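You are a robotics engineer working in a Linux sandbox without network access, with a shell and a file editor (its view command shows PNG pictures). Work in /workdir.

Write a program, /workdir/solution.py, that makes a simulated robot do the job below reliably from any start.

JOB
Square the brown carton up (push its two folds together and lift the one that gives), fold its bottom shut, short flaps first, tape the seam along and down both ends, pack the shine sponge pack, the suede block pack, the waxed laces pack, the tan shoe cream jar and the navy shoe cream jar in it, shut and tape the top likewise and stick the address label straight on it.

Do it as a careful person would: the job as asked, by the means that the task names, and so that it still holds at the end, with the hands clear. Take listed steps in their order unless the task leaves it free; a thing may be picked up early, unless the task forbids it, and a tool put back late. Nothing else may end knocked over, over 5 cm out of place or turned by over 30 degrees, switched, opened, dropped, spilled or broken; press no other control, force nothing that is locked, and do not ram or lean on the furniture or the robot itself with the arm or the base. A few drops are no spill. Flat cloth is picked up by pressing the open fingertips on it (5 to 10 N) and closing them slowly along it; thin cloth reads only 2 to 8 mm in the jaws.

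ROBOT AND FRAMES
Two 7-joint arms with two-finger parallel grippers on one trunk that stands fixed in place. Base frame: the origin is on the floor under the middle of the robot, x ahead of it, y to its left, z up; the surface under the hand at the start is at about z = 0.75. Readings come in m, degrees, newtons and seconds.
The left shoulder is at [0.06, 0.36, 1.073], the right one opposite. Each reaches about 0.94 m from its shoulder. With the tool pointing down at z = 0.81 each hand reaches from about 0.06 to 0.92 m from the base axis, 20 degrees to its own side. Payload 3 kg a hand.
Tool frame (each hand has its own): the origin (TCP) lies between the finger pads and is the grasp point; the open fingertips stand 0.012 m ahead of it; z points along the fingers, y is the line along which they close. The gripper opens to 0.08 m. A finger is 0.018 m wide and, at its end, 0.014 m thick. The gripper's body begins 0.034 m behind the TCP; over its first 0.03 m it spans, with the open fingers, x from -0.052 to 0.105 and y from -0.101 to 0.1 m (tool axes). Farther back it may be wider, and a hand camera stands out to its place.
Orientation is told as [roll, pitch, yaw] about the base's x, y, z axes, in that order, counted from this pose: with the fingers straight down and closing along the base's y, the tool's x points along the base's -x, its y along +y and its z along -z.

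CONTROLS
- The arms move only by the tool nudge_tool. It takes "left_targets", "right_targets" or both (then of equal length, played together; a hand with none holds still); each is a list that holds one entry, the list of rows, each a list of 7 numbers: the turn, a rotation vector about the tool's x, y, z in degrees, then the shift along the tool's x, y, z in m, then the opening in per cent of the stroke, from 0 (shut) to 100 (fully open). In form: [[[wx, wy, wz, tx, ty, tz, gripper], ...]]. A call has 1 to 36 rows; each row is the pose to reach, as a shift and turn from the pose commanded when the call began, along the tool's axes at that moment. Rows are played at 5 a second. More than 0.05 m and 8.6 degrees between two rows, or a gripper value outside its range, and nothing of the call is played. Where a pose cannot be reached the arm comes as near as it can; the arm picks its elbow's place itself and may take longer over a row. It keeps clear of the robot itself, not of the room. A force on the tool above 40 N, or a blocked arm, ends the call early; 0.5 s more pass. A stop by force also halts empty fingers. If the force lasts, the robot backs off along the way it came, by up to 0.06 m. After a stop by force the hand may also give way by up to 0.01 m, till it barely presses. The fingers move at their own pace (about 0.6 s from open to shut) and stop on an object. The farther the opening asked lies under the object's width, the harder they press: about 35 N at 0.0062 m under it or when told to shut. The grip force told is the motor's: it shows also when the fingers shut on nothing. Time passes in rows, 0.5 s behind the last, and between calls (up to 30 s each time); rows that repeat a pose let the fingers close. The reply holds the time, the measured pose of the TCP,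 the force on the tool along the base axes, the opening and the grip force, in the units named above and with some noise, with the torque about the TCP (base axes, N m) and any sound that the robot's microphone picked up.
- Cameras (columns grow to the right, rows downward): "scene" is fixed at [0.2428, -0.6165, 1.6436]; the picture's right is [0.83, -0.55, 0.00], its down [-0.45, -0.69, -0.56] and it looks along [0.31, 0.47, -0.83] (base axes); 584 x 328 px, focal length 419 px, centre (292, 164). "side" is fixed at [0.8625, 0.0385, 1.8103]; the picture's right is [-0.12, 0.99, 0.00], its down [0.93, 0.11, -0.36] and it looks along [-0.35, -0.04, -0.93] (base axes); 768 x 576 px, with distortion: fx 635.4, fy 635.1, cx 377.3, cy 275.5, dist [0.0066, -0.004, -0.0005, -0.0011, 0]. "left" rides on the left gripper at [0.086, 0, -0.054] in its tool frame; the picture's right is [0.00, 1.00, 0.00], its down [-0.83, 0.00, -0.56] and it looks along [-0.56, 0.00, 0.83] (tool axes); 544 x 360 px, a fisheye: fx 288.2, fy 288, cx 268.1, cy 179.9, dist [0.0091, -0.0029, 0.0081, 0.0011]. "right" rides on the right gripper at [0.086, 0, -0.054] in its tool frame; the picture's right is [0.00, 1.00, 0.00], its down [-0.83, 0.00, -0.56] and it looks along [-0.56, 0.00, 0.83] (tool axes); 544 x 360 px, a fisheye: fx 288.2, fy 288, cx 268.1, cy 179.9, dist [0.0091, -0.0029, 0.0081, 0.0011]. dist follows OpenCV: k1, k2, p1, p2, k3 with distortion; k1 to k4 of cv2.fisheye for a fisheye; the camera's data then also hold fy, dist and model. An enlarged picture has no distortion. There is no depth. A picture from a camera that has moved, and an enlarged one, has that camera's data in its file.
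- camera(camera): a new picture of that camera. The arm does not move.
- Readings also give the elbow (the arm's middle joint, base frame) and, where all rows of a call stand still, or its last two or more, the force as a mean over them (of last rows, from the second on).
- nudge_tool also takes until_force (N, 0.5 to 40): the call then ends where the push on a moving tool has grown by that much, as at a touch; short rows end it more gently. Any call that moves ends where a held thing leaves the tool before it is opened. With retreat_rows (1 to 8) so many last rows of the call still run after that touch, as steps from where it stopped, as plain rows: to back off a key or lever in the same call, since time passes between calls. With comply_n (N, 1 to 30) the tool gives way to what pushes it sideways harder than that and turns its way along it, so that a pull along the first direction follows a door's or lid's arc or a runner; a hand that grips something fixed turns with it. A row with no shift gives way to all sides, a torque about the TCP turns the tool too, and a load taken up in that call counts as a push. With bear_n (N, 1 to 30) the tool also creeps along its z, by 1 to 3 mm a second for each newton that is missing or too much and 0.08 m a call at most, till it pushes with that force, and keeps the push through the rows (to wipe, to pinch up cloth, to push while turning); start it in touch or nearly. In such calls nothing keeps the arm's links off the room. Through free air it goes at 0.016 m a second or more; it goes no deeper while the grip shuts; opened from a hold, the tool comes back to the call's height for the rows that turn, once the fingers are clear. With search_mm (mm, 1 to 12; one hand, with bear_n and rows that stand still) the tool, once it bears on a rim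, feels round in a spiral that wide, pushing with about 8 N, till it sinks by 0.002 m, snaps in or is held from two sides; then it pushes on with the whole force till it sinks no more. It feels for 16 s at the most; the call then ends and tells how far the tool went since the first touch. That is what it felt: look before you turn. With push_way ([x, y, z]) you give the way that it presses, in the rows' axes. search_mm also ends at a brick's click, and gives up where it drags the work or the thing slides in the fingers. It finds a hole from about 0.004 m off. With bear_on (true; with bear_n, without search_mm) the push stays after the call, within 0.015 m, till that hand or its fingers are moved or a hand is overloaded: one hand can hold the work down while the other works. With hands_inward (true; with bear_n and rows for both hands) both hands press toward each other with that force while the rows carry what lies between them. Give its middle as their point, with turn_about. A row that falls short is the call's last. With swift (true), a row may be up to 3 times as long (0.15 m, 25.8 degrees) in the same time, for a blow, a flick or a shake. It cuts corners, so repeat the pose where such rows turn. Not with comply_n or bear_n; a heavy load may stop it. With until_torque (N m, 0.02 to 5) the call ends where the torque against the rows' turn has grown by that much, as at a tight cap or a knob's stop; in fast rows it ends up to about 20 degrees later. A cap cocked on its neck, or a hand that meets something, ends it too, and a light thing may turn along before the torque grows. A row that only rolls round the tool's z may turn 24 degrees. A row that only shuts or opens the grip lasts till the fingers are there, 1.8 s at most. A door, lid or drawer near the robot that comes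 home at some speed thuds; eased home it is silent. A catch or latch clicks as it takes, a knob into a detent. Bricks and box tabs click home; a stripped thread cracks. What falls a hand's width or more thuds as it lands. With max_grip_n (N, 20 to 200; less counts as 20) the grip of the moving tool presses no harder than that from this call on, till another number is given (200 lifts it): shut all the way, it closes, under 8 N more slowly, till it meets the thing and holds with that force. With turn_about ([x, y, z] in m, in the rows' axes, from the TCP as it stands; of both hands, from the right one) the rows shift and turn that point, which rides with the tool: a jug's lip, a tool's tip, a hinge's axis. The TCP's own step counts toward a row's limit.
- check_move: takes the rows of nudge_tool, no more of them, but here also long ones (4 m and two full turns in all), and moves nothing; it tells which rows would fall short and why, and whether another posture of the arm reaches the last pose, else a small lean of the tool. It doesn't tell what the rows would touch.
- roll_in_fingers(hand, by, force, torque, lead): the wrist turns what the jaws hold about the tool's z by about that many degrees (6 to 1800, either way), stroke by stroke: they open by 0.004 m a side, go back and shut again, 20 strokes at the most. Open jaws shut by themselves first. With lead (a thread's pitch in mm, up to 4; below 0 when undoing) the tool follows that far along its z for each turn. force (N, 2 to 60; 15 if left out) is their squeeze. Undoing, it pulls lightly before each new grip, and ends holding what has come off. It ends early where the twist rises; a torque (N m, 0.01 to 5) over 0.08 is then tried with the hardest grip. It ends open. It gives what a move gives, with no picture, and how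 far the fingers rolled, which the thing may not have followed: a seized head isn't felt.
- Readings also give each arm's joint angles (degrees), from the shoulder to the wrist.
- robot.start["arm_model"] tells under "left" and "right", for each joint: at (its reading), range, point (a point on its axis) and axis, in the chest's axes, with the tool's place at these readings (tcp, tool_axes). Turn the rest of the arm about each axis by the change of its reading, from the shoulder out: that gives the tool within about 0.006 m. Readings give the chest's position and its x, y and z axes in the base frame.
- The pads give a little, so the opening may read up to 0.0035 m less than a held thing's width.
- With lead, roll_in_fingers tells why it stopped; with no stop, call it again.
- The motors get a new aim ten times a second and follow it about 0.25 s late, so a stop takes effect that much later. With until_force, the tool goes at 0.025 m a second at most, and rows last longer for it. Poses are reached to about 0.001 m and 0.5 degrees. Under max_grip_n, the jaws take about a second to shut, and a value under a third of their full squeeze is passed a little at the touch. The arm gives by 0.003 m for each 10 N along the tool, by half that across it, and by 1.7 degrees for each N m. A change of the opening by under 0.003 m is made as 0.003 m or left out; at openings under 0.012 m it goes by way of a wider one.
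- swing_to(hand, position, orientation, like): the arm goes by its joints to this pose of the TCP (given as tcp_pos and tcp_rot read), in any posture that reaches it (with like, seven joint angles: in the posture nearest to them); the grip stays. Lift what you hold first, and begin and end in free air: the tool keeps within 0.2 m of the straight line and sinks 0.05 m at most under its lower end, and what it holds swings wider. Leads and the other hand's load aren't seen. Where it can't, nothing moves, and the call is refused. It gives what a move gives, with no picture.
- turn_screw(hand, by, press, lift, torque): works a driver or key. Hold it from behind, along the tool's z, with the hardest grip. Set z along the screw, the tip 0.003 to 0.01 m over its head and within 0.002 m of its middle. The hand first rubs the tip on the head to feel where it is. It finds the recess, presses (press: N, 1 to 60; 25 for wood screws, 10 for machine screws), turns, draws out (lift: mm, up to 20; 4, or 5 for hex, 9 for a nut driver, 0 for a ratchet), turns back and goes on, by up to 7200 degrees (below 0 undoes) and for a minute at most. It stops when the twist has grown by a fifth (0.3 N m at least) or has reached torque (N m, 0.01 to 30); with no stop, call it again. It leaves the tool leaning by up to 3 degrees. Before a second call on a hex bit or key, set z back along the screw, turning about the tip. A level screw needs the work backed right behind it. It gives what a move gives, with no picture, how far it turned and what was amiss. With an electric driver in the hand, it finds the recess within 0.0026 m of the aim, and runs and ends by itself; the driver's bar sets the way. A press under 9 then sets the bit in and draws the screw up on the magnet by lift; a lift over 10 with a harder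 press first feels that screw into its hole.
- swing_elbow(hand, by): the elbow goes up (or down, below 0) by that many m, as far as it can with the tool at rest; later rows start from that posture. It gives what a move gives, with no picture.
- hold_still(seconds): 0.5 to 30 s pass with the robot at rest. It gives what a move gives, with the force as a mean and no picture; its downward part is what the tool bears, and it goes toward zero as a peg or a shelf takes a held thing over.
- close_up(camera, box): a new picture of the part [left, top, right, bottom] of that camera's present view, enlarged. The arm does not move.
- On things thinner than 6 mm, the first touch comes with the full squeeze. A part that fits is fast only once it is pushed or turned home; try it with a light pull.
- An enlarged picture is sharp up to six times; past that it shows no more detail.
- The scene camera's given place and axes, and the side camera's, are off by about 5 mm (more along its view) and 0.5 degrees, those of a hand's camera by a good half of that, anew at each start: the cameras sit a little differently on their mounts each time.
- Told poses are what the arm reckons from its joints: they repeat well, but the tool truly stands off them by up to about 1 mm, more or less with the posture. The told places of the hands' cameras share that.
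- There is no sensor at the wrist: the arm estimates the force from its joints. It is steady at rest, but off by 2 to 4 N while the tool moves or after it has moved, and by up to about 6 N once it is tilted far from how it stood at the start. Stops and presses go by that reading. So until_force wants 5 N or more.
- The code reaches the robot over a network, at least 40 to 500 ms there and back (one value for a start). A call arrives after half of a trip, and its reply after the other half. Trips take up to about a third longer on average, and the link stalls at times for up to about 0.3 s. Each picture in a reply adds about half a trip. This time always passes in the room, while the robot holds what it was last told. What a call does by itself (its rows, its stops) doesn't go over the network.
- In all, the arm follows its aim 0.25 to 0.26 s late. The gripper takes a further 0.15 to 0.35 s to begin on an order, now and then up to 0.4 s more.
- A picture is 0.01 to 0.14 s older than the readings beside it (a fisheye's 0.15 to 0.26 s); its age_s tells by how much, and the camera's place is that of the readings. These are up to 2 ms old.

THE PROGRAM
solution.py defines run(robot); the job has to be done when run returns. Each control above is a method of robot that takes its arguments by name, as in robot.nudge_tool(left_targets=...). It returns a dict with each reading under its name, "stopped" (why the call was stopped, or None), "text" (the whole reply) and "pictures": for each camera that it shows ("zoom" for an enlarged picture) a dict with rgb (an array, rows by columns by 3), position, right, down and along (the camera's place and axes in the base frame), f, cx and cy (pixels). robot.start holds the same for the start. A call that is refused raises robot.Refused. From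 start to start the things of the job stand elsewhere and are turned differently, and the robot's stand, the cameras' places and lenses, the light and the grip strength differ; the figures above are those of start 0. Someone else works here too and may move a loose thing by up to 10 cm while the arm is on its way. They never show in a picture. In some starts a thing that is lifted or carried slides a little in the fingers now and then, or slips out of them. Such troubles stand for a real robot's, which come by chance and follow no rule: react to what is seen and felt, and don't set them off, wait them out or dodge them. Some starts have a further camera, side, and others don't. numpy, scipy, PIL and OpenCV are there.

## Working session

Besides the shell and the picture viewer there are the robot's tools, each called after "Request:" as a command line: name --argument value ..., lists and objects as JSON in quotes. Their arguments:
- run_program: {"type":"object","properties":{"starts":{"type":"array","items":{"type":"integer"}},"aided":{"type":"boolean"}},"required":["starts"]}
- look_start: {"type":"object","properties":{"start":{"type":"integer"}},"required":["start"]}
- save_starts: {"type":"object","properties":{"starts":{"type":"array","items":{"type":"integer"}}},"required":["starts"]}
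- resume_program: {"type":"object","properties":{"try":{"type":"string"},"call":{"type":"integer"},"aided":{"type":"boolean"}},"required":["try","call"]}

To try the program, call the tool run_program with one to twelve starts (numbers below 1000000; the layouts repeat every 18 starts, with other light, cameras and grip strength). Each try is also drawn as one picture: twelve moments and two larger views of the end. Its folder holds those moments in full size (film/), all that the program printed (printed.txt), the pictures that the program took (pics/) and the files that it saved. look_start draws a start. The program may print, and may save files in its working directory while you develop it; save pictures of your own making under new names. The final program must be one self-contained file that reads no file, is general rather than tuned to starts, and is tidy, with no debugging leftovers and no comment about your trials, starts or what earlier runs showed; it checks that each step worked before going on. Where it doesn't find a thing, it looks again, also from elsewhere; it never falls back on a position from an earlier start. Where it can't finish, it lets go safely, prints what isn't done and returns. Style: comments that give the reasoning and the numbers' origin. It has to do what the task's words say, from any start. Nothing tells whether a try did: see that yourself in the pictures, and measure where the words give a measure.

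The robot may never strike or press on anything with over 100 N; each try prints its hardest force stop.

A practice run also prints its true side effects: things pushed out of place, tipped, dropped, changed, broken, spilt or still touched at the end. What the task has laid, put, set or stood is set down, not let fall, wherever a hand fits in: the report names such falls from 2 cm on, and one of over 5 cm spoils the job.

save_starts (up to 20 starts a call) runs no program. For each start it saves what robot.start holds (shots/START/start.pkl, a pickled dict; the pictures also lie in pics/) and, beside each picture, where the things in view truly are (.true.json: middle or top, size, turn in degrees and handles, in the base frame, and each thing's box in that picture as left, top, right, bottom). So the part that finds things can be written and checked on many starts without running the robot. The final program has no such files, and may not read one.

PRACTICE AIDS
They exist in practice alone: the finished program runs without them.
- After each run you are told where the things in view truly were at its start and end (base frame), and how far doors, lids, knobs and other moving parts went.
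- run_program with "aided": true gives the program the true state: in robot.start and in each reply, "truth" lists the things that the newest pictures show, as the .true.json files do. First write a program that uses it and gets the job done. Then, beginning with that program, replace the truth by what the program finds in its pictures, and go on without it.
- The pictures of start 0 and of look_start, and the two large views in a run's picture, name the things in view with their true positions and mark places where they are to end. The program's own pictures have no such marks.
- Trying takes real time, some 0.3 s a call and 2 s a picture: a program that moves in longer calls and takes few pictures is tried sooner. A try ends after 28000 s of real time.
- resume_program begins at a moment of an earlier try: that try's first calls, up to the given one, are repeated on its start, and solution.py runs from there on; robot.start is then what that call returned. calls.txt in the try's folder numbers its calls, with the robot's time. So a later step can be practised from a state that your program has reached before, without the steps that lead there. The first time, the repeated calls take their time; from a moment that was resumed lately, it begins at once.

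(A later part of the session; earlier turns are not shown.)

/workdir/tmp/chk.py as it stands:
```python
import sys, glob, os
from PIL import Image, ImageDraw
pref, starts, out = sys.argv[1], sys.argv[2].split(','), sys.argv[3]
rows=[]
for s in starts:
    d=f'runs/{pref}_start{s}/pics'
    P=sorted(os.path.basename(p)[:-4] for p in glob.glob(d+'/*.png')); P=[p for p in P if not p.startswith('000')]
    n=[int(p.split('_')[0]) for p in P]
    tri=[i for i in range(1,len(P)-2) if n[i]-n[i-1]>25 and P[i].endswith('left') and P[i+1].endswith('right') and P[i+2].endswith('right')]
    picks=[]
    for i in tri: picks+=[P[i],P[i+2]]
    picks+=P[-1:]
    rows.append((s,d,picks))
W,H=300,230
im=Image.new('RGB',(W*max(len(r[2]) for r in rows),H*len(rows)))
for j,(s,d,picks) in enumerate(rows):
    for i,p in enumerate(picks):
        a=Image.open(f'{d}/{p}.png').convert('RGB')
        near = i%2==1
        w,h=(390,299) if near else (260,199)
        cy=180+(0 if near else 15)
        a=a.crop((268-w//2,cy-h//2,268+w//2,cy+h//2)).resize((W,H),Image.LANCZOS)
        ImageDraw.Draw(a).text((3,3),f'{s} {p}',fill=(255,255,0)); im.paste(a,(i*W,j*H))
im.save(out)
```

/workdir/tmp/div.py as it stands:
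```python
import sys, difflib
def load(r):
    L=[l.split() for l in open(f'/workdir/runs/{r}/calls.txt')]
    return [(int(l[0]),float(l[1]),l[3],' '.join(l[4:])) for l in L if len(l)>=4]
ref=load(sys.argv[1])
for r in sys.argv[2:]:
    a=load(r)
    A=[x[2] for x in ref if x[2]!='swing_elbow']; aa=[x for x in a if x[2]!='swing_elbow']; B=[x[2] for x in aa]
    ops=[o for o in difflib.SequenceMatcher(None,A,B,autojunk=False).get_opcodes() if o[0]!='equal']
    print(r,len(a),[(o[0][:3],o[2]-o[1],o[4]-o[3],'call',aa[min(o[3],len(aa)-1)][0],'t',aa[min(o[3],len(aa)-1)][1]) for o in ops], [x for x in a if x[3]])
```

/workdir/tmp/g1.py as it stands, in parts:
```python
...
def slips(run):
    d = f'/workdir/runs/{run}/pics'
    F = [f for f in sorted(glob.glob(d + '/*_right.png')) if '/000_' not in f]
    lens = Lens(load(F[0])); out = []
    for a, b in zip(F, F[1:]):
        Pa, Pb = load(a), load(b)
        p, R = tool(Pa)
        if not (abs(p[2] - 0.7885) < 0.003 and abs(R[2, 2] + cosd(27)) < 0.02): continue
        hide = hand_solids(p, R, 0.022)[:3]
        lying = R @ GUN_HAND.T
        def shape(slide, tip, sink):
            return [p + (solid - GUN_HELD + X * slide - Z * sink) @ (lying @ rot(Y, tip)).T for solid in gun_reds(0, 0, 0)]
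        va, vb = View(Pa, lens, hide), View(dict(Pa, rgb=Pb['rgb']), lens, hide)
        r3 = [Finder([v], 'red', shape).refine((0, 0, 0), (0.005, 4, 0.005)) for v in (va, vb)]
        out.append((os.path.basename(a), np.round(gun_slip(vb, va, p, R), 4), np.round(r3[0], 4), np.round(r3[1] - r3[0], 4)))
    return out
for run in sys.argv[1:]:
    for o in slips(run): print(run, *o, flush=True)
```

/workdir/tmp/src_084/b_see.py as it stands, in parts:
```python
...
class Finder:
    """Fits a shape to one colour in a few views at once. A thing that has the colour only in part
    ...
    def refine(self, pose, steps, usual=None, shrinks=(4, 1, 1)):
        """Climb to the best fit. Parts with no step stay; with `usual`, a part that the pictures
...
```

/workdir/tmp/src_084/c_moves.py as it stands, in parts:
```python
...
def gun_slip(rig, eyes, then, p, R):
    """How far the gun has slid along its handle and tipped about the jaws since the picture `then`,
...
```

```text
truly, at the start (base frame, m): brown carton middle [0.538, 0.111, 0.752], turned -91.0 degrees; shine sponge pack middle [0.554, 0.326, 0.777], turned -96.0 degrees; brown carton inside top [0.494, 0.112, 0.838], turned -91.0 degrees; suede block pack middle [0.555, 0.431, 0.772], turned 0.0 degrees; waxed laces pack middle [0.447, 0.289, 0.77], turned -3.0 degrees; tan shoe cream jar middle [0.436, 0.448, 0.779], turned -93.0 degrees; navy shoe cream jar middle [0.431, 0.368, 0.779], turned -93.0 degrees; address label middle [0.507, -0.399, 0.834], turned -88.0 degrees; brown carton back top flap middle [0.628, -0.061, 0.762], turned to 0.0 degrees (shut 90.0, open 0.0); order board middle [0.499, 0.369, 0.754], turned -93.0 degrees; brown carton back wall middle [0.534, -0.059, 0.762], turned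 to 178.0 degrees (shut 90.0, open 0.0); brown carton front top flap middle [0.632, 0.109, 0.752], turned to 0.0 degrees (shut 90.0, open 0.0); brown carton left top flap middle [0.629, 0.144, 0.759], turned to 0.0 degrees (shut 90.0, open 0.0); red tape gun middle [0.576, -0.24, 0.788], turned 2.0 degrees; canvas white lid middle [0.7, 0.36, 0.764], turned -105.0 degrees; black polish dauber middle [0.712, 0.48, 0.764], turned 10.0 degrees
truly, at the end (base frame, m): brown carton middle [0.632, 0.097, 0.802], turned -40.0 degrees; shine sponge pack middle [0.597, 0.054, 0.771], turned 51.0 degrees; suede block pack middle [0.597, 0.054, 0.802], turned 51.0 degrees; waxed laces pack middle [0.597, 0.054, 0.826], turned -130.0 degrees; tan shoe cream jar middle [0.547, -0.006, 0.773], turned -155.0 degrees; navy shoe cream jar middle [0.548, -0.007, 0.813], turned -155.0 degrees; address label middle [0.557, -0.008, 0.855], turned -130.0 degrees; label feeder middle [0.532, -0.399, 0.796], turned -88.0 degrees; order board middle [0.499, 0.37, 0.754], turned -93.0 degrees; tape gun board middle [0.58, -0.325, 0.754], turned -88.0 degrees; canvas white lid middle [0.7, 0.36, 0.764], turned -105.0 degrees; black polish dauber middle [0.712, 0.48, 0.764], turned 10.0 degrees; canvas white tin middle [0.7, 0.36, 0.758], turned -105.0 degrees; red tape gun middle [0.581, -0.212, 0.788], turned 1.0 degrees; white-bristled dauber middle [0.713, 0.54, 0.764], turned 5.0 degrees; beige rag middle [0.542, -0.619, 0.767], its own corners [[0.553, -0.625, 0.753], [0.625, -0.666, 0.753], [0.475, -0.721, 0.757], [0.47, -0.579, 0.753]], 38% lying open
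truly, parts that move: brown carton back top flap turns from 90 (shut) to 0 (open) degrees: 0 at the start, -85.3 to 90.4 on the way, 90.2 at the end; brown carton back wall turns from 90 (shut) to 0 (open) degrees: 178 at the start, 45 to 178 on the way, 90.8 at the end; brown carton front top flap turns from 90 (shut) to 0 (open) degrees: 0 at the start, 0 to 90.4 on the way, 90.3 at the end; brown carton left top flap turns from 90 (shut) to 0 (open) degrees: 0 at the start, -0.5 to 151.4 on the way, 90.4 at the end; brown carton left wall turns from 90 (shut) to 0 (open) degrees: 2 at the start, 2 to 135 on the way, 89.2 at the end; brown carton left bottom flap turns from 90 (shut) to 0 (open) degrees: 0 at the start, -0.3 to 150.4 on the way, 89.7 at the end; brown carton front bottom flap turns from 90 (shut) to 0 (open) degrees: 0 at the start, 0 to 90.3 on the way, 90 at the end; brown carton back bottom flap turns from 90 (shut) to 0 (open) degrees: 0 at the start, -3.3 to 90.3 on the way, 90 at the end

start 186: the program ran to its end; ended at 940 s after 445 calls; force stops 0; side effects: none; picture: runs/084_start186/film.png
truly, at the start (base frame, m): brown carton middle [0.564, 0.044, 0.752], turned -90.0 degrees; shine sponge pack middle [0.662, 0.314, 0.777], turned -91.0 degrees; brown carton inside top [0.519, 0.044, 0.838], turned -90.0 degrees; suede block pack middle [0.652, 0.419, 0.772], turned 5.0 degrees; waxed laces pack middle [0.559, 0.267, 0.77], turned 2.0 degrees; tan shoe cream jar middle [0.532, 0.424, 0.779], turned -88.0 degrees; navy shoe cream jar middle [0.535, 0.344, 0.779], turned -88.0 degrees; address label middle [0.61, -0.461, 0.834], turned -91.0 degrees; brown carton back top flap middle [0.659, -0.125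, 0.762], turned to 0.0 degrees (shut 90.0, open 0.0); brown carton right top flap middle [0.655, -0.16, 0.755], turned to -0.0 degrees (shut 90.0, open 0.0); brown carton back wall middle [0.565, -0.126, 0.762], turned to 178.0 degrees (shut 90.0, open 0.0); brown carton right wall middle [0.565, -0.161, 0.755], turned to 2.0 degrees (shut 90.0, open 0.0); red tape gun middle [0.686, -0.305, 0.788], turned -1.0 degrees; brown carton back bottom flap middle [0.471, -0.127, 0.762], turned to 0.0 degrees (shut 90.0, open 0.0); brown carton right bottom flap middle [0.475, -0.162, 0.755], turned to -0.0 degrees (shut 90.0, open 0.0); order board middle [0.602, 0.352, 0.754], turned -88.0 degrees
truly, at the end (base frame, m): brown carton middle [0.63, 0.031, 0.802], turned -40.0 degrees; shine sponge pack middle [0.597, -0.013, 0.771], turned 50.0 degrees; brown carton inside top [0.575, -0.036, 0.758], turned -40.0 degrees; suede block pack middle [0.597, -0.012, 0.802], turned 50.0 degrees; waxed laces pack middle [0.597, -0.013, 0.826], turned -130.0 degrees; tan shoe cream jar middle [0.545, -0.074, 0.773], turned -150.0 degrees; navy shoe cream jar middle [0.544, -0.074, 0.813], turned -150.0 degrees; address label middle [0.555, -0.07, 0.855], turned -131.0 degrees; label feeder middle [0.636, -0.461, 0.796], turned -91.0 degrees; order board middle [0.602, 0.352, 0.754], turned -88.0 degrees; tape gun board middle [0.686, -0.39, 0.754], turned -91.0 degrees; red tape gun middle [0.69, -0.278, 0.788], turned -1.0 degrees; black polish dauber middle [0.812, 0.43, 0.764], turned 10.0 degrees; brown carton right top flap middle [0.636, -0.087, 0.849], turned to 90.0 degrees (shut 90.0, open 0.0); brown carton back top flap middle [0.549, -0.071, 0.853], turned to 90.2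 degrees (shut 90.0, open 0.0); white-bristled dauber middle [0.813, 0.49, 0.764], turned 5.0 degrees
truly, parts that move: brown carton back top flap turns from 90 (shut) to 0 (open) degrees: 0 at the start, -84.7 to 90.3 on the way, 90.2 at the end; brown carton right top flap turns from 90 (shut) to 0 (open) degrees: -0 at the start, -0.5 to 150.9 on the way, 90 at the end; brown carton back wall turns from 90 (shut) to 0 (open) degrees: 178 at the start, 45 to 178 on the way, 91 at the end; brown carton right wall turns from 90 (shut) to 0 (open) degrees: 2 at the start, 2 to 135 on the way, 89 at the end; brown carton back bottom flap turns from 90 (shut) to 0 (open) degrees: 0 at the start, -3.3 to 90.3 on the way, 90 at the end; brown carton right bottom flap turns from 90 (shut) to 0 (open) degrees: -0 at the start, -0.3 to 148.2 on the way, 89.7 at the end; brown carton left bottom flap turns from 90 (shut) to 0 (open) degrees: 0 at the start, -0.4 to 148.7 on the way, 89.7 at the end; brown carton left wall turns from 90 (shut) to 0 (open) degrees: 2 at the start, 2 to 135 on the way, 89 at the end

start 187: the program ran to its end; ended at 1074 s after 445 calls; force stops 0; side effects: none; picture: runs/084_start187/film.png
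truly, at the start (base frame, m): brown carton middle [0.68, 0.003, 0.752], turned -91.0 degrees; shine sponge pack middle [0.651, 0.235, 0.777], turned -89.0 degrees; brown carton inside top [0.636, 0.003, 0.838], turned -91.0 degrees; suede block pack middle [0.64, 0.339, 0.772], turned 7.0 degrees; waxed laces pack middle [0.549, 0.185, 0.77], turned 4.0 degrees; tan shoe cream jar middle [0.52, 0.342, 0.779], turned -86.0 degrees; navy shoe cream jar middle [0.525, 0.262, 0.779], turned -86.0 degrees; address label middle [0.657, -0.531, 0.834], turned -88.0 degrees; order board middle [0.592, 0.271, 0.754], turned -86.0 degrees; brown carton back bottom flap middle [0.585, -0.166, 0.762], turned to 0.0 degrees (shut 90.0, open 0.0); brown carton back wall middle [0.679, -0.167, 0.762], turned to 178.0 degrees (shut 90.0, open 0.0); brown carton right bottom flap middle [0.588, -0.201, 0.755], turned to -0.0 degrees (shut 90.0, open 0.0); brown carton right wall middle [0.678, -0.203, 0.755], turned to 2.0 degrees (shut 90.0, open 0.0); brown carton back top flap middle [0.772, -0.168, 0.762], turned to 0.0 degrees (shut 90.0, open 0.0); brown carton left bottom flap middle [0.591, 0.039, 0.759], turned to 0.0 degrees (shut 90.0, open 0.0); red tape gun middle [0.726, -0.372, 0.788], turned 2.0 degrees
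truly, at the end (base frame, m): brown carton middle [0.635, 0.023, 0.802], turned -40.0 degrees; shine sponge pack middle [0.599, -0.021, 0.771], turned 50.0 degrees; brown carton inside top [0.579, -0.043, 0.758], turned -40.0 degrees; suede block pack middle [0.6, -0.022, 0.802], turned 50.0 degrees; waxed laces pack middle [0.6, -0.021, 0.826], turned -130.0 degrees; tan shoe cream jar middle [0.55, -0.081, 0.773], turned -150.0 degrees; navy shoe cream jar middle [0.55, -0.082, 0.813], turned -149.0 degrees; address label middle [0.56, -0.08, 0.855], turned -131.0 degrees; label feeder middle [0.683, -0.53, 0.796], turned -88.0 degrees; order board middle [0.592, 0.271, 0.754], turned -86.0 degrees; red tape gun middle [0.728, -0.344, 0.788], turned 1.0 degrees; tape gun board middle [0.73, -0.457, 0.754], turned -88.0 degrees; brown carton right top flap middle [0.639, -0.095, 0.848], turned to 91.5 degrees (shut 90.0, open 0.0); brown carton back top flap middle [0.552, -0.078, 0.853], turned to 90.3 degrees (shut 90.0, open 0.0); white-bristled dauber middle [0.813, 0.44, 0.764], turned 5.0 degrees; black polish dauber middle [0.812, 0.38, 0.764], turned 10.0 degrees
truly, parts that move: brown carton back bottom flap turns from 90 (shut) to 0 (open) degrees: 0 at the start, -3.3 to 90.3 on the way, 90 at the end; brown carton back wall turns from 90 (shut) to 0 (open) degrees: 178 at the start, 45 to 178 on the way, 90.9 at the end; brown carton right bottom flap turns from 90 (shut) to 0 (open) degrees: -0 at the start, -0.5 to 148.7 on the way, 89.7 at the end; brown carton right wall turns from 90 (shut) to 0 (open) degrees: 2 at the start, 2 to 135 on the way, 89.1 at the end; brown carton back top flap turns from 90 (shut) to 0 (open) degrees: 0 at the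 start, -84.6 to 90.4 on the way, 90.3 at the end; brown carton left bottom flap turns from 90 (shut) to 0 (open) degrees: 0 at the start, -0.3 to 150.1 on the way, 89.7 at the end; brown carton front bottom flap turns from 90 (shut) to 0 (open) degrees: 0 at the start, 0 to 90.3 on the way, 90 at the end; brown carton left wall turns from 90 (shut) to 0 (open) degrees: 2 at the start, 2 to 135 on the way, 89.1 at the end

start 188: the program ran to its end; ended at 1020 s after 445 calls; force stops 0; side effects: none; picture: runs/084_start188/film.png
truly, at the start (base frame, m): brown carton middle [0.684, 0.01, 0.752], turned -94.0 degrees; shine sponge pack middle [0.65, 0.243, 0.777], turned -100.0 degrees; brown carton inside top [0.639, 0.013, 0.838], turned -94.0 degrees; suede block pack middle [0.658, 0.348, 0.772], turned -4.0 degrees; waxed laces pack middle [0.541, 0.213, 0.77], turned -7.0 degrees; tan shoe cream jar middle [0.54, 0.373, 0.779], turned -97.0 degrees; navy shoe cream jar middle [0.53, 0.293, 0.779], turned -97.0 degrees; address label middle [0.579, -0.512, 0.834], turned -91.0 degrees; brown carton back bottom flap middle [0.578, -0.152, 0.762], turned to 0.0 degrees (shut 90.0, open 0.0); order board middle [0.598, 0.29, 0.754], turned -97.0 degrees; brown carton right bottom flap middle [0.579, -0.188, 0.755], turned to -0.0 degrees (shut 90.0, open 0.0); brown carton back wall middle [0.671, -0.159, 0.762], turned to 178.0 degrees (shut 90.0, open 0.0); brown carton right wall middle [0.668, -0.195, 0.755], turned to 2.0 degrees (shut 90.0, open 0.0); red tape gun middle [0.655, -0.355, 0.788], turned -1.0 degrees; brown carton back top flap middle [0.765, -0.167, 0.762], turned to 0.0 degrees (shut 90.0, open 0.0); brown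 carton front bottom flap middle [0.59, 0.017, 0.752], turned to 0.0 degrees (shut 90.0, open 0.0)
truly, at the end (base frame, m): brown carton middle [0.633, 0.027, 0.802], turned -39.0 degrees; shine sponge pack middle [0.599, -0.018, 0.771], turned 50.0 degrees; brown carton inside top [0.578, -0.04, 0.758], turned -39.0 degrees; suede block pack middle [0.599, -0.016, 0.802], turned 51.0 degrees; waxed laces pack middle [0.599, -0.016, 0.826], turned -130.0 degrees; tan shoe cream jar middle [0.55, -0.077, 0.773], turned -159.0 degrees; navy shoe cream jar middle [0.549, -0.077, 0.813], turned -159.0 degrees; address label middle [0.559, -0.075, 0.855], turned -129.0 degrees; label feeder middle [0.605, -0.512, 0.796], turned -91.0 degrees; red tape gun middle [0.658, -0.329, 0.788], turned 0.0 degrees; tape gun board middle [0.655, -0.441, 0.754], turned -91.0 degrees; order board middle [0.598, 0.29, 0.754], turned -97.0 degrees; white-bristled dauber middle [0.813, 0.44, 0.764], turned 5.0 degrees; brown carton right top flap middle [0.639, -0.091, 0.849], turned to 90.0 degrees (shut 90.0, open 0.0); brown carton back top flap middle [0.552, -0.075, 0.853], turned to 90.2 degrees (shut 90.0, open 0.0); black polish dauber middle [0.812, 0.38, 0.764], turned 10.0 degrees
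truly, parts that move: brown carton back bottom flap turns from 90 (shut) to 0 (open) degrees: 0 at the start, -3.3 to 90.3 on the way, 90 at the end; brown carton right bottom flap turns from 90 (shut) to 0 (open) degrees: -0 at the start, -0.3 to 147.7 on the way, 89.7 at the end; brown carton back wall turns from 90 (shut) to 0 (open) degrees: 178 at the start, 45 to 178 on the way, 90.7 at the end; brown carton right wall turns from 90 (shut) to 0 (open) degrees: 2 at the start, 2 to 135 on the way, 89.3 at the end; brown carton back top flap turns from 90 (shut) to 0 (open) degrees: 0 at the start, -84.8 to 90.3 on the way, 90.2 at the end; brown carton front bottom flap turns from 90 (shut) to 0 (open) degrees: 0 at the start, 0 to 90.3 on the way, 90 at the end; brown carton left bottom flap turns from 90 (shut) to 0 (open) degrees: 0 at the start, -0.3 to 149.2 on the way, 89.7 at the end; brown carton left wall turns from 90 (shut) to 0 (open) degrees: 2 at the start, 2 to 135 on the way, 89.3 at the end

start 189: the program ran to its end; ended at 1008 s after 445 calls; force stops 0; side effects: none; picture: runs/084_start189/film.png
truly, at the start (base frame, m): brown carton middle [0.632, 0.055, 0.752], turned -88.0 degrees; shine sponge pack middle [0.66, 0.271, 0.777], turned -96.0 degrees; brown carton inside top [0.587, 0.053, 0.838], turned -88.0 degrees; suede block pack middle [0.661, 0.376, 0.772], turned 0.0 degrees; waxed laces pack middle [0.552, 0.234, 0.77], turned -3.0 degrees; tan shoe cream jar middle [0.542, 0.393, 0.779], turned -93.0 degrees; navy shoe cream jar middle [0.537, 0.314, 0.779], turned -93.0 degrees; address label middle [0.611, -0.455, 0.834], turned -92.0 degrees; brown carton back wall middle [0.639, -0.115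, 0.762], turned to 178.0 degrees (shut 90.0, open 0.0); brown carton back top flap middle [0.733, -0.111, 0.762], turned to 0.0 degrees (shut 90.0, open 0.0); brown carton back bottom flap middle [0.545, -0.119, 0.762], turned to 0.0 degrees (shut 90.0, open 0.0); red tape gun middle [0.689, -0.3, 0.788], turned -2.0 degrees; order board middle [0.605, 0.315, 0.754], turned -93.0 degrees; brown carton front top flap middle [0.725, 0.059, 0.752], turned to 0.0 degrees (shut 90.0, open 0.0); brown carton left wall middle [0.63, 0.09, 0.759], turned to 2.0 degrees (shut 90.0, open 0.0); brown carton front bottom flap middle [0.538, 0.051, 0.752], turned to 0.0 degrees (shut 90.0, open 0.0)
truly, at the end (base frame, m): brown carton middle [0.636, 0.04, 0.802], turned -40.0 degrees; shine sponge pack middle [0.601, -0.003, 0.771], turned 50.0 degrees; brown carton inside top [0.58, -0.026, 0.758], turned -40.0 degrees; suede block pack middle [0.601, -0.003, 0.802], turned 50.0 degrees; waxed laces pack middle [0.601, -0.003, 0.826], turned -130.0 degrees; tan shoe cream jar middle [0.55, -0.063, 0.773], turned -156.0 degrees; navy shoe cream jar middle [0.55, -0.063, 0.813], turned -156.0 degrees; address label middle [0.562, -0.063, 0.855], turned -131.0 degrees; label feeder middle [0.636, -0.455, 0.796], turned -92.0 degrees; order board middle [0.605, 0.316, 0.754], turned -93.0 degrees; tape gun board middle [0.688, -0.385, 0.754], turned -92.0 degrees; red tape gun middle [0.693, -0.273, 0.788], turned -2.0 degrees; black polish dauber middle [0.812, 0.43, 0.764], turned 10.0 degrees; white-bristled dauber middle [0.813, 0.49, 0.764], turned 5.0 degrees; beige rag middle [0.642, -0.669, 0.767], its own corners [[0.653, -0.675, 0.753], [0.725, -0.716, 0.753], [0.574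, -0.772, 0.757], [0.57, -0.629, 0.753]], 38% lying open
truly, parts that move: brown carton back wall turns from 90 (shut) to 0 (open) degrees: 178 at the start, 45 to 178 on the way, 90.3 at the end; brown carton back top flap turns from 90 (shut) to 0 (open) degrees: 0 at the start, -84.6 to 90.3 on the way, 90.2 at the end; brown carton back bottom flap turns from 90 (shut) to 0 (open) degrees: 0 at the start, -3.3 to 90.3 on the way, 90 at the end; brown carton front top flap turns from 90 (shut) to 0 (open) degrees: 0 at the start, 0 to 90.3 on the way, 90.2 at the end; brown carton left wall turns from 90 (shut) to 0 (open) degrees: 2 at the start, 2 to 135 on the way, 89.7 at the end; brown carton front bottom flap turns from 90 (shut) to 0 (open) degrees: 0 at the start, 0 to 90.3 on the way, 90 at the end; brown carton left bottom flap turns from 90 (shut) to 0 (open) degrees: 0 at the start, -0.3 to 149.8 on the way, 89.7 at the end; brown carton left top flap turns from 90 (shut) to 0 (open) degrees: 0 at the start, -0.4 to 148.6 on the way, 90 at the end

start 190: the program ran to its end; ended at 992 s after 479 calls; force stops 0; side effects: none; picture: runs/084_start190/film.png
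truly, at the start (base frame, m): brown carton middle [0.578, 0.055, 0.752], turned -90.0 degrees; shine sponge pack middle [0.612, 0.28, 0.777], turned -93.0 degrees; brown carton inside top [0.533, 0.055, 0.838], turned -90.0 degrees; suede block pack middle [0.607, 0.385, 0.772], turned 3.0 degrees; waxed laces pack middle [0.507, 0.237, 0.77], turned 0.0 degrees; tan shoe cream jar middle [0.487, 0.395, 0.779], turned -90.0 degrees; navy shoe cream jar middle [0.487, 0.315, 0.779], turned -90.0 degrees; address label middle [0.54, -0.477, 0.834], turned -90.0 degrees; brown carton back bottom flap middle [0.484, -0.115, 0.762], turned to 0.0 degrees (shut 90.0, open 0.0); brown carton right bottom flap middle [0.488, -0.15, 0.755], turned to -0.0 degrees (shut 90.0, open 0.0); brown carton back wall middle [0.578, -0.115, 0.762], turned to 178.0 degrees (shut 90.0, open 0.0); order board middle [0.555, 0.32, 0.754], turned -90.0 degrees; brown carton front bottom flap middle [0.484, 0.055, 0.752], turned to 0.0 degrees (shut 90.0, open 0.0); brown carton right wall middle [0.578, -0.15, 0.755], turned to 2.0 degrees (shut 90.0, open 0.0); brown carton left bottom flap middle [0.488, 0.09, 0.759], turned to 0.0 degrees (shut 90.0, open 0.0); brown carton left wall middle [0.578, 0.09, 0.759], turned to 2.0 degrees (shut 90.0, open 0.0)
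truly, at the end (base frame, m): brown carton middle [0.635, 0.025, 0.802], turned -40.0 degrees; shine sponge pack middle [0.601, -0.02, 0.771], turned 50.0 degrees; brown carton inside top [0.579, -0.042, 0.758], turned -40.0 degrees; suede block pack middle [0.602, -0.019, 0.802], turned 50.0 degrees; waxed laces pack middle [0.6, -0.02, 0.826], turned -130.0 degrees; tan shoe cream jar middle [0.551, -0.079, 0.773], turned -154.0 degrees; navy shoe cream jar middle [0.551, -0.079, 0.813], turned -157.0 degrees; address label middle [0.56, -0.078, 0.855], turned -130.0 degrees; label feeder middle [0.566, -0.477, 0.796], turned -90.0 degrees; red tape gun middle [0.617, -0.293, 0.788], turned 0.0 degrees; tape gun board middle [0.615, -0.405, 0.754], turned -90.0 degrees; order board middle [0.555, 0.32, 0.754], turned -90.0 degrees; black polish dauber middle [0.762, 0.43, 0.764], turned 10.0 degrees; white-bristled dauber middle [0.763, 0.49, 0.764], turned 5.0 degrees; canvas white lid middle [0.75, 0.31, 0.764], turned -105.0 degrees; canvas white tin middle [0.75, 0.31, 0.758], turned -105.0 degrees
truly, parts that move: brown carton back bottom flap turns from 90 (shut) to 0 (open) degrees: 0 at the start, -3.3 to 90.3 on the way, 90 at the end; brown carton right bottom flap turns from 90 (shut) to 0 (open) degrees: -0 at the start, -0.4 to 148.7 on the way, 89.7 at the end; brown carton back wall turns from 90 (shut) to 0 (open) degrees: 178 at the start, 45 to 178 on the way, 90.6 at the end; brown carton front bottom flap turns from 90 (shut) to 0 (open) degrees: 0 at the start, 0 to 90.3 on the way, 90 at the end; brown carton right wall turns from 90 (shut) to 0 (open) degrees: 2 at the start, 2 to 135 on the way, 89.4 at the end; brown carton left bottom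 flap turns from 90 (shut) to 0 (open) degrees: 0 at the start, -0.4 to 148.9 on the way, 89.7 at the end; brown carton left wall turns from 90 (shut) to 0 (open) degrees: 2 at the start, 2 to 135 on the way, 89.4 at the end; brown carton left top flap turns from 90 (shut) to 0 (open) degrees: 0 at the start, -0.6 to 149.9 on the way, 90 at the end

start 191: the program ran to its end; ended at 981 s after 461 calls; force stops 0; side effects: none; picture: runs/084_start191/film.png
truly, at the start (base frame, m): brown carton middle [0.683, 0.116, 0.752], turned -84.0 degrees; shine sponge pack middle [0.698, 0.342, 0.777], turned -92.0 degrees; brown carton inside top [0.639, 0.111, 0.838], turned -84.0 degrees; suede block pack middle [0.69, 0.447, 0.772], turned 4.0 degrees; waxed laces pack middle [0.594, 0.297, 0.77], turned 1.0 degrees; tan shoe cream jar middle [0.57, 0.454, 0.779], turned -89.0 degrees; navy shoe cream jar middle [0.572, 0.374, 0.779], turned -89.0 degrees; address label middle [0.671, -0.406, 0.834], turned -91.0 degrees; order board middle [0.639, 0.381, 0.754], turned -89.0 degrees; brown carton back bottom flap middle [0.607, -0.063, 0.762], turned to 0.0 degrees (shut 90.0, open 0.0); brown carton right bottom flap middle [0.614, -0.097, 0.755], turned to -0.0 degrees (shut 90.0, open 0.0); brown carton left bottom flap middle [0.59, 0.142, 0.759], turned to 0.0 degrees (shut 90.0, open 0.0); brown carton front bottom flap middle [0.59, 0.106, 0.752], turned to 0.0 degrees (shut 90.0, open 0.0); brown carton left wall middle [0.679, 0.151, 0.759], turned to 2.0 degrees (shut 90.0, open 0.0); brown carton back wall middle [0.7, -0.053, 0.762], turned to 178.0 degrees (shut 90.0, open 0.0); canvas white lid middle [0.85, 0.36, 0.764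], turned -105.0 degrees
truly, at the end (base frame, m): brown carton middle [0.659, 0.082, 0.802], turned -41.0 degrees; shine sponge pack middle [0.624, 0.038, 0.771], turned 49.0 degrees; brown carton inside top [0.602, 0.016, 0.758], turned -41.0 degrees; suede block pack middle [0.624, 0.04, 0.802], turned 49.0 degrees; waxed laces pack middle [0.623, 0.039, 0.826], turned -131.0 degrees; tan shoe cream jar middle [0.571, -0.023, 0.773], turned -152.0 degrees; navy shoe cream jar middle [0.571, -0.023, 0.813], turned -152.0 degrees; address label middle [0.581, -0.019, 0.855], turned -131.0 degrees; label feeder middle [0.697, -0.407, 0.796], turned -91.0 degrees; order board middle [0.639, 0.381, 0.754], turned -89.0 degrees; tape gun board middle [0.748, -0.336, 0.754], turned -91.0 degrees; beige rag middle [0.692, -0.619, 0.767], its own corners [[0.703, -0.625, 0.753], [0.775, -0.666, 0.753], [0.625, -0.721, 0.757], [0.62, -0.579, 0.753]], 38% lying open
truly, parts that move: brown carton back bottom flap turns from 90 (shut) to 0 (open) degrees: 0 at the start, -3.3 to 90.3 on the way, 90 at the end; brown carton right bottom flap turns from 90 (shut) to 0 (open) degrees: -0 at the start, -0.3 to 146.7 on the way, 89.8 at the end; brown carton left bottom flap turns from 90 (shut) to 0 (open) degrees: 0 at the start, -0.5 to 150.6 on the way, 89.7 at the end; brown carton front bottom flap turns from 90 (shut) to 0 (open) degrees: 0 at the start, 0 to 90.3 on the way, 90 at the end; brown carton left wall turns from 90 (shut) to 0 (open) degrees: 2 at the start, 2 to 135 on the way, 89.4 at the end; brown carton back wall turns from 90 (shut) to 0 (open) degrees: 178 at the start, 45 to 178 on the way, 90.6 at the end; brown carton left top flap turns from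 90 (shut) to 0 (open) degrees: 0 at the start, -1 to 148.5 on the way, 90 at the end; brown carton front top flap turns from 90 (shut) to 0 (open) degrees: 0 at the start, 0 to 90.3 on the way, 90.2 at the end

start 192: the program ran to its end; ended at 1024 s after 445 calls; force stops 0; side effects: none; picture: runs/084_start192/film.png
truly, at the start (base frame, m): brown carton middle [0.761, 0.0, 0.752], turned -88.0 degrees; shine sponge pack middle [0.763, 0.236, 0.777], turned -93.0 degrees; brown carton inside top [0.717, -0.002, 0.838], turned -88.0 degrees; suede block pack middle [0.758, 0.341, 0.772], turned 3.0 degrees; waxed laces pack middle [0.658, 0.194, 0.77], turned 0.0 degrees; tan shoe cream jar middle [0.638, 0.352, 0.779], turned -90.0 degrees; navy shoe cream jar middle [0.638, 0.272, 0.779], turned -90.0 degrees; address label middle [0.681, -0.508, 0.834], turned -92.0 degrees; brown carton back bottom flap middle [0.675, -0.174, 0.762], turned to 0.0 degrees (shut 90.0, open 0.0); brown carton right bottom flap middle [0.68, -0.209, 0.755], turned to -0.0 degrees (shut 90.0, open 0.0); order board middle [0.705, 0.276, 0.754], turned -90.0 degrees; brown carton front bottom flap middle [0.668, -0.004, 0.752], turned to 0.0 degrees (shut 90.0, open 0.0); brown carton left bottom flap middle [0.67, 0.031, 0.759], turned to 0.0 degrees (shut 90.0, open 0.0); brown carton back wall middle [0.769, -0.17, 0.762], turned to 178.0 degrees (shut 90.0, open 0.0); brown carton left wall middle [0.76, 0.035, 0.759], turned to 2.0 degrees (shut 90.0, open 0.0); red tape gun middle [0.759, -0.353, 0.788], turned -2.0 degrees
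truly, at the end (base frame, m): brown carton middle [0.706, 0.026, 0.802], turned -40.0 degrees; shine sponge pack middle [0.673, -0.017, 0.771], turned 50.0 degrees; brown carton inside top [0.65, -0.04, 0.758], turned -40.0 degrees; suede block pack middle [0.673, -0.016, 0.802], turned 50.0 degrees; waxed laces pack middle [0.672, -0.017, 0.826], turned -131.0 degrees; tan shoe cream jar middle [0.619, -0.079, 0.773], turned -153.0 degrees; navy shoe cream jar middle [0.62, -0.078, 0.813], turned -153.0 degrees; address label middle [0.632, -0.077, 0.855], turned -131.0 degrees; label feeder middle [0.707, -0.508, 0.796], turned -92.0 degrees; red tape gun middle [0.759, -0.325, 0.788], turned -2.0 degrees; tape gun board middle [0.758, -0.438, 0.754], turned -92.0 degrees; order board middle [0.705, 0.276, 0.754], turned -90.0 degrees; brown carton back top flap middle [0.624, -0.075, 0.853], turned to 90.2 degrees (shut 90.0, open 0.0)
truly, parts that move: brown carton back bottom flap turns from 90 (shut) to 0 (open) degrees: 0 at the start, -3.3 to 90.3 on the way, 90 at the end; brown carton right bottom flap turns from 90 (shut) to 0 (open) degrees: -0 at the start, -0.3 to 148.1 on the way, 89.8 at the end; brown carton front bottom flap turns from 90 (shut) to 0 (open) degrees: 0 at the start, 0 to 90.3 on the way, 90 at the end; brown carton left bottom flap turns from 90 (shut) to 0 (open) degrees: 0 at the start, 0 to 149.8 on the way, 89.7 at the end; brown carton back wall turns from 90 (shut) to 0 (open) degrees: 178 at the start, 45 to 178 on the way, 91.2 at the end; brown carton left wall turns from 90 (shut) to 0 (open) degrees: 2 at the start, 2 to 135 on the way, 88.8 at the end; brown carton left top flap turns from 90 (shut) to 0 (open) degrees: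 0 at the start, -0.8 to 149.4 on the way, 90 at the end; brown carton front top flap turns from 90 (shut) to 0 (open) degrees: 0 at the start, 0 to 90.3 on the way, 90.2 at the end

start 193: the program ran to its end; ended at 985 s after 445 calls; force stops 0; side effects: none; picture: runs/084_start193/film.png
truly, at the start (base frame, m): brown carton middle [0.659, 0.02, 0.752], turned -97.0 degrees; shine sponge pack middle [0.661, 0.24, 0.777], turned -94.0 degrees; brown carton inside top [0.615, 0.025, 0.838], turned -97.0 degrees; suede block pack middle [0.658, 0.346, 0.772], turned 2.0 degrees; waxed laces pack middle [0.555, 0.199, 0.77], turned -1.0 degrees; tan shoe cream jar middle [0.538, 0.358, 0.779], turned -91.0 degrees; navy shoe cream jar middle [0.537, 0.278, 0.779], turned -91.0 degrees; address label middle [0.637, -0.517, 0.834], turned -85.0 degrees; brown carton back wall middle [0.638, -0.149, 0.762], turned to 178.0 degrees (shut 90.0, open 0.0); brown carton back bottom flap middle [0.545, -0.137, 0.762], turned to 0.0 degrees (shut 90.0, open 0.0); brown carton right wall middle [0.634, -0.184, 0.755], turned to 2.0 degrees (shut 90.0, open 0.0); brown carton right bottom flap middle [0.544, -0.172, 0.755], turned to -0.0 degrees (shut 90.0, open 0.0); brown carton back top flap middle [0.731, -0.16, 0.762], turned to 0.0 degrees (shut 90.0, open 0.0); order board middle [0.604, 0.281, 0.754], turned -91.0 degrees; brown carton front bottom flap middle [0.566, 0.032, 0.752], turned to 0.0 degrees (shut 90.0, open 0.0); brown carton left wall middle [0.664, 0.055, 0.759], turned to 2.0 degrees (shut 90.0, open 0.0)
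truly, at the end (base frame, m): brown carton middle [0.63, 0.025, 0.802], turned -40.0 degrees; shine sponge pack middle [0.597, -0.019, 0.771], turned 50.0 degrees; brown carton inside top [0.574, -0.042, 0.758], turned -40.0 degrees; suede block pack middle [0.597, -0.019, 0.802], turned 50.0 degrees; waxed laces pack middle [0.596, -0.018, 0.826], turned -130.0 degrees; navy shoe cream jar middle [0.546, -0.079, 0.813], turned -154.0 degrees; address label middle [0.556, -0.079, 0.855], turned -131.0 degrees; label feeder middle [0.662, -0.514, 0.796], turned -85.0 degrees; red tape gun middle [0.699, -0.326, 0.788], turned 5.0 degrees; order board middle [0.604, 0.281, 0.754], turned -91.0 degrees; tape gun board middle [0.705, -0.439, 0.754], turned -85.0 degrees; brown carton right top flap middle [0.635, -0.094, 0.848], turned to 91.1 degrees (shut 90.0, open 0.0); brown carton back top flap middle [0.549, -0.077, 0.853], turned to 90.2 degrees (shut 90.0, open 0.0); white-bristled dauber middle [0.813, 0.44, 0.764], turned 5.0 degrees; black polish dauber middle [0.812, 0.38, 0.764], turned 10.0 degrees
truly, parts that move: brown carton back wall turns from 90 (shut) to 0 (open) degrees: 178 at the start, 45 to 178 on the way, 91.4 at the end; brown carton back bottom flap turns from 90 (shut) to 0 (open) degrees: 0 at the start, -3.3 to 90.3 on the way, 90 at the end; brown carton right wall turns from 90 (shut) to 0 (open) degrees: 2 at the start, 2 to 135 on the way, 88.6 at the end; brown carton right bottom flap turns from 90 (shut) to 0 (open) degrees: -0 at the start, -0.4 to 148.3 on the way, 89.7 at the end; brown carton back top flap turns from 90 (shut) to 0 (open) degrees: 0 at the start, -85.2 to 90.3 on the way, 90.2 at the end; brown carton front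 bottom flap turns from 90 (shut) to 0 (open) degrees: 0 at the start, 0 to 90.3 on the way, 90 at the end; brown carton left wall turns from 90 (shut) to 0 (open) degrees: 2 at the start, 2 to 135 on the way, 88.6 at the end; brown carton left bottom flap turns from 90 (shut) to 0 (open) degrees: 0 at the start, -0.2 to 149.3 on the way, 89.7 at the end
```

```bash
cd /workdir; for d in runs/084_*; do echo "$d: $(cat $d/printed.txt)"; done; python3 tmp/div.py 084_start181 084_start182 084_start190 084_start191; python3 tmp/chk.py 084 181,182,183,185,186,187 tmp/a.png; python3 tmp/chk.py 084 188,189,190,191,192,193 tmp/b.png; sed -i 's/    for a, b in zip(F, F\[1:\]):/    for a, b in [(F[i], F[i + k]) for i in range(len(F) - 3) for k in (1, 2, 3)]:/' tmp/g1.py; cat > tmp/g2.py <<'EOF'
import sys
src = open('/workdir/tmp/g1.py').read().split('for run in sys.argv')[0]
src = src.replace("r3 = [Finder([v], 'red', shape).refine((0, 0, 0), (0.005, 4, 0.005)) for v in (va, vb)]", "r = [Finder([v], 'red', lambda a, b: shape(a, b, 0)).refine((0, 0), (0.005, 4)) for v in (va, vb)]")
src = src.replace("out.append((os.path.basename(a), np.round(gun_slip(vb, va, p, R), 4), np.round(r3[0], 4), np.round(r3[1] - r3[0], 4)))", "out.append('%.0f/%.1f' % ((r[1] - r[0])[0] * 1e3, (r[1] - r[0])[1]))")
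exec(src)
for run in sys.argv[1:]: print(run, *slips(run), flush=True)
EOF
python3 tmp/g2.py $(cd runs; ls -d 084_*)
```

```text
runs/084_start181: 
runs/084_start182: 
runs/084_start183: 
runs/084_start185: 
runs/084_start186: 
runs/084_start187: 
runs/084_start188: 
runs/084_start189: 
runs/084_start190: 
runs/084_start191: 
runs/084_start192: 
runs/084_start193: 
084_start182 460 [('ins', 0, 14, 'call', 34, 't', 73.3)] []
084_start190 479 [('ins', 0, 34, 'call', 298, 't', 639.3)] []
084_start191 461 [('ins', 0, 15, 'call', 250, 't', 546.0)] []
084_start181 0/0.1 -0/0.5 -0/0.3 -0/0.1 0/-0.0 0/-0.1
084_start182 0/0.1 -0/0.3 0/0.3 0/-0.0 0/-0.0 -0/0.1
084_start183 0/0.0 -0/0.2 -0/0.6 -0/0.1 -0/0.2 -0/0.6
084_start185 -0/-0.1 0/0.1 0/0.4 -0/0.0 0/0.2 0/0.3
084_start186 0/0.0 0/-0.0 -0/0.2 0/0.0 0/0.4 -0/0.7
084_start187 -0/0.1 -1/0.4 0/0.3 -0/0.0 -1/0.5 -0/0.4
084_start188 0/-0.0 0/0.2 0/0.4 -0/0.1 -0/0.6 0/0.9
084_start189 0/0.0 0/0.1 -0/0.2 -0/-0.1 0/0.1 0/0.1
084_start190 0/-0.1 0/0.1 0/0.5 -0/0.4 -0/0.5 -0/0.6
084_start191 0/-0.2 0/0.1 -0/0.6 0/0.2 0/0.6 0/0.7
084_start192 0/0.1 -0/-0.1 -0/0.1 0/-0.2 -0/-0.1 -0/0.1
084_start193 -0/0.3 -0/0.3 0/0.4 -0/-0.0 0/0.3 0/0.3
```

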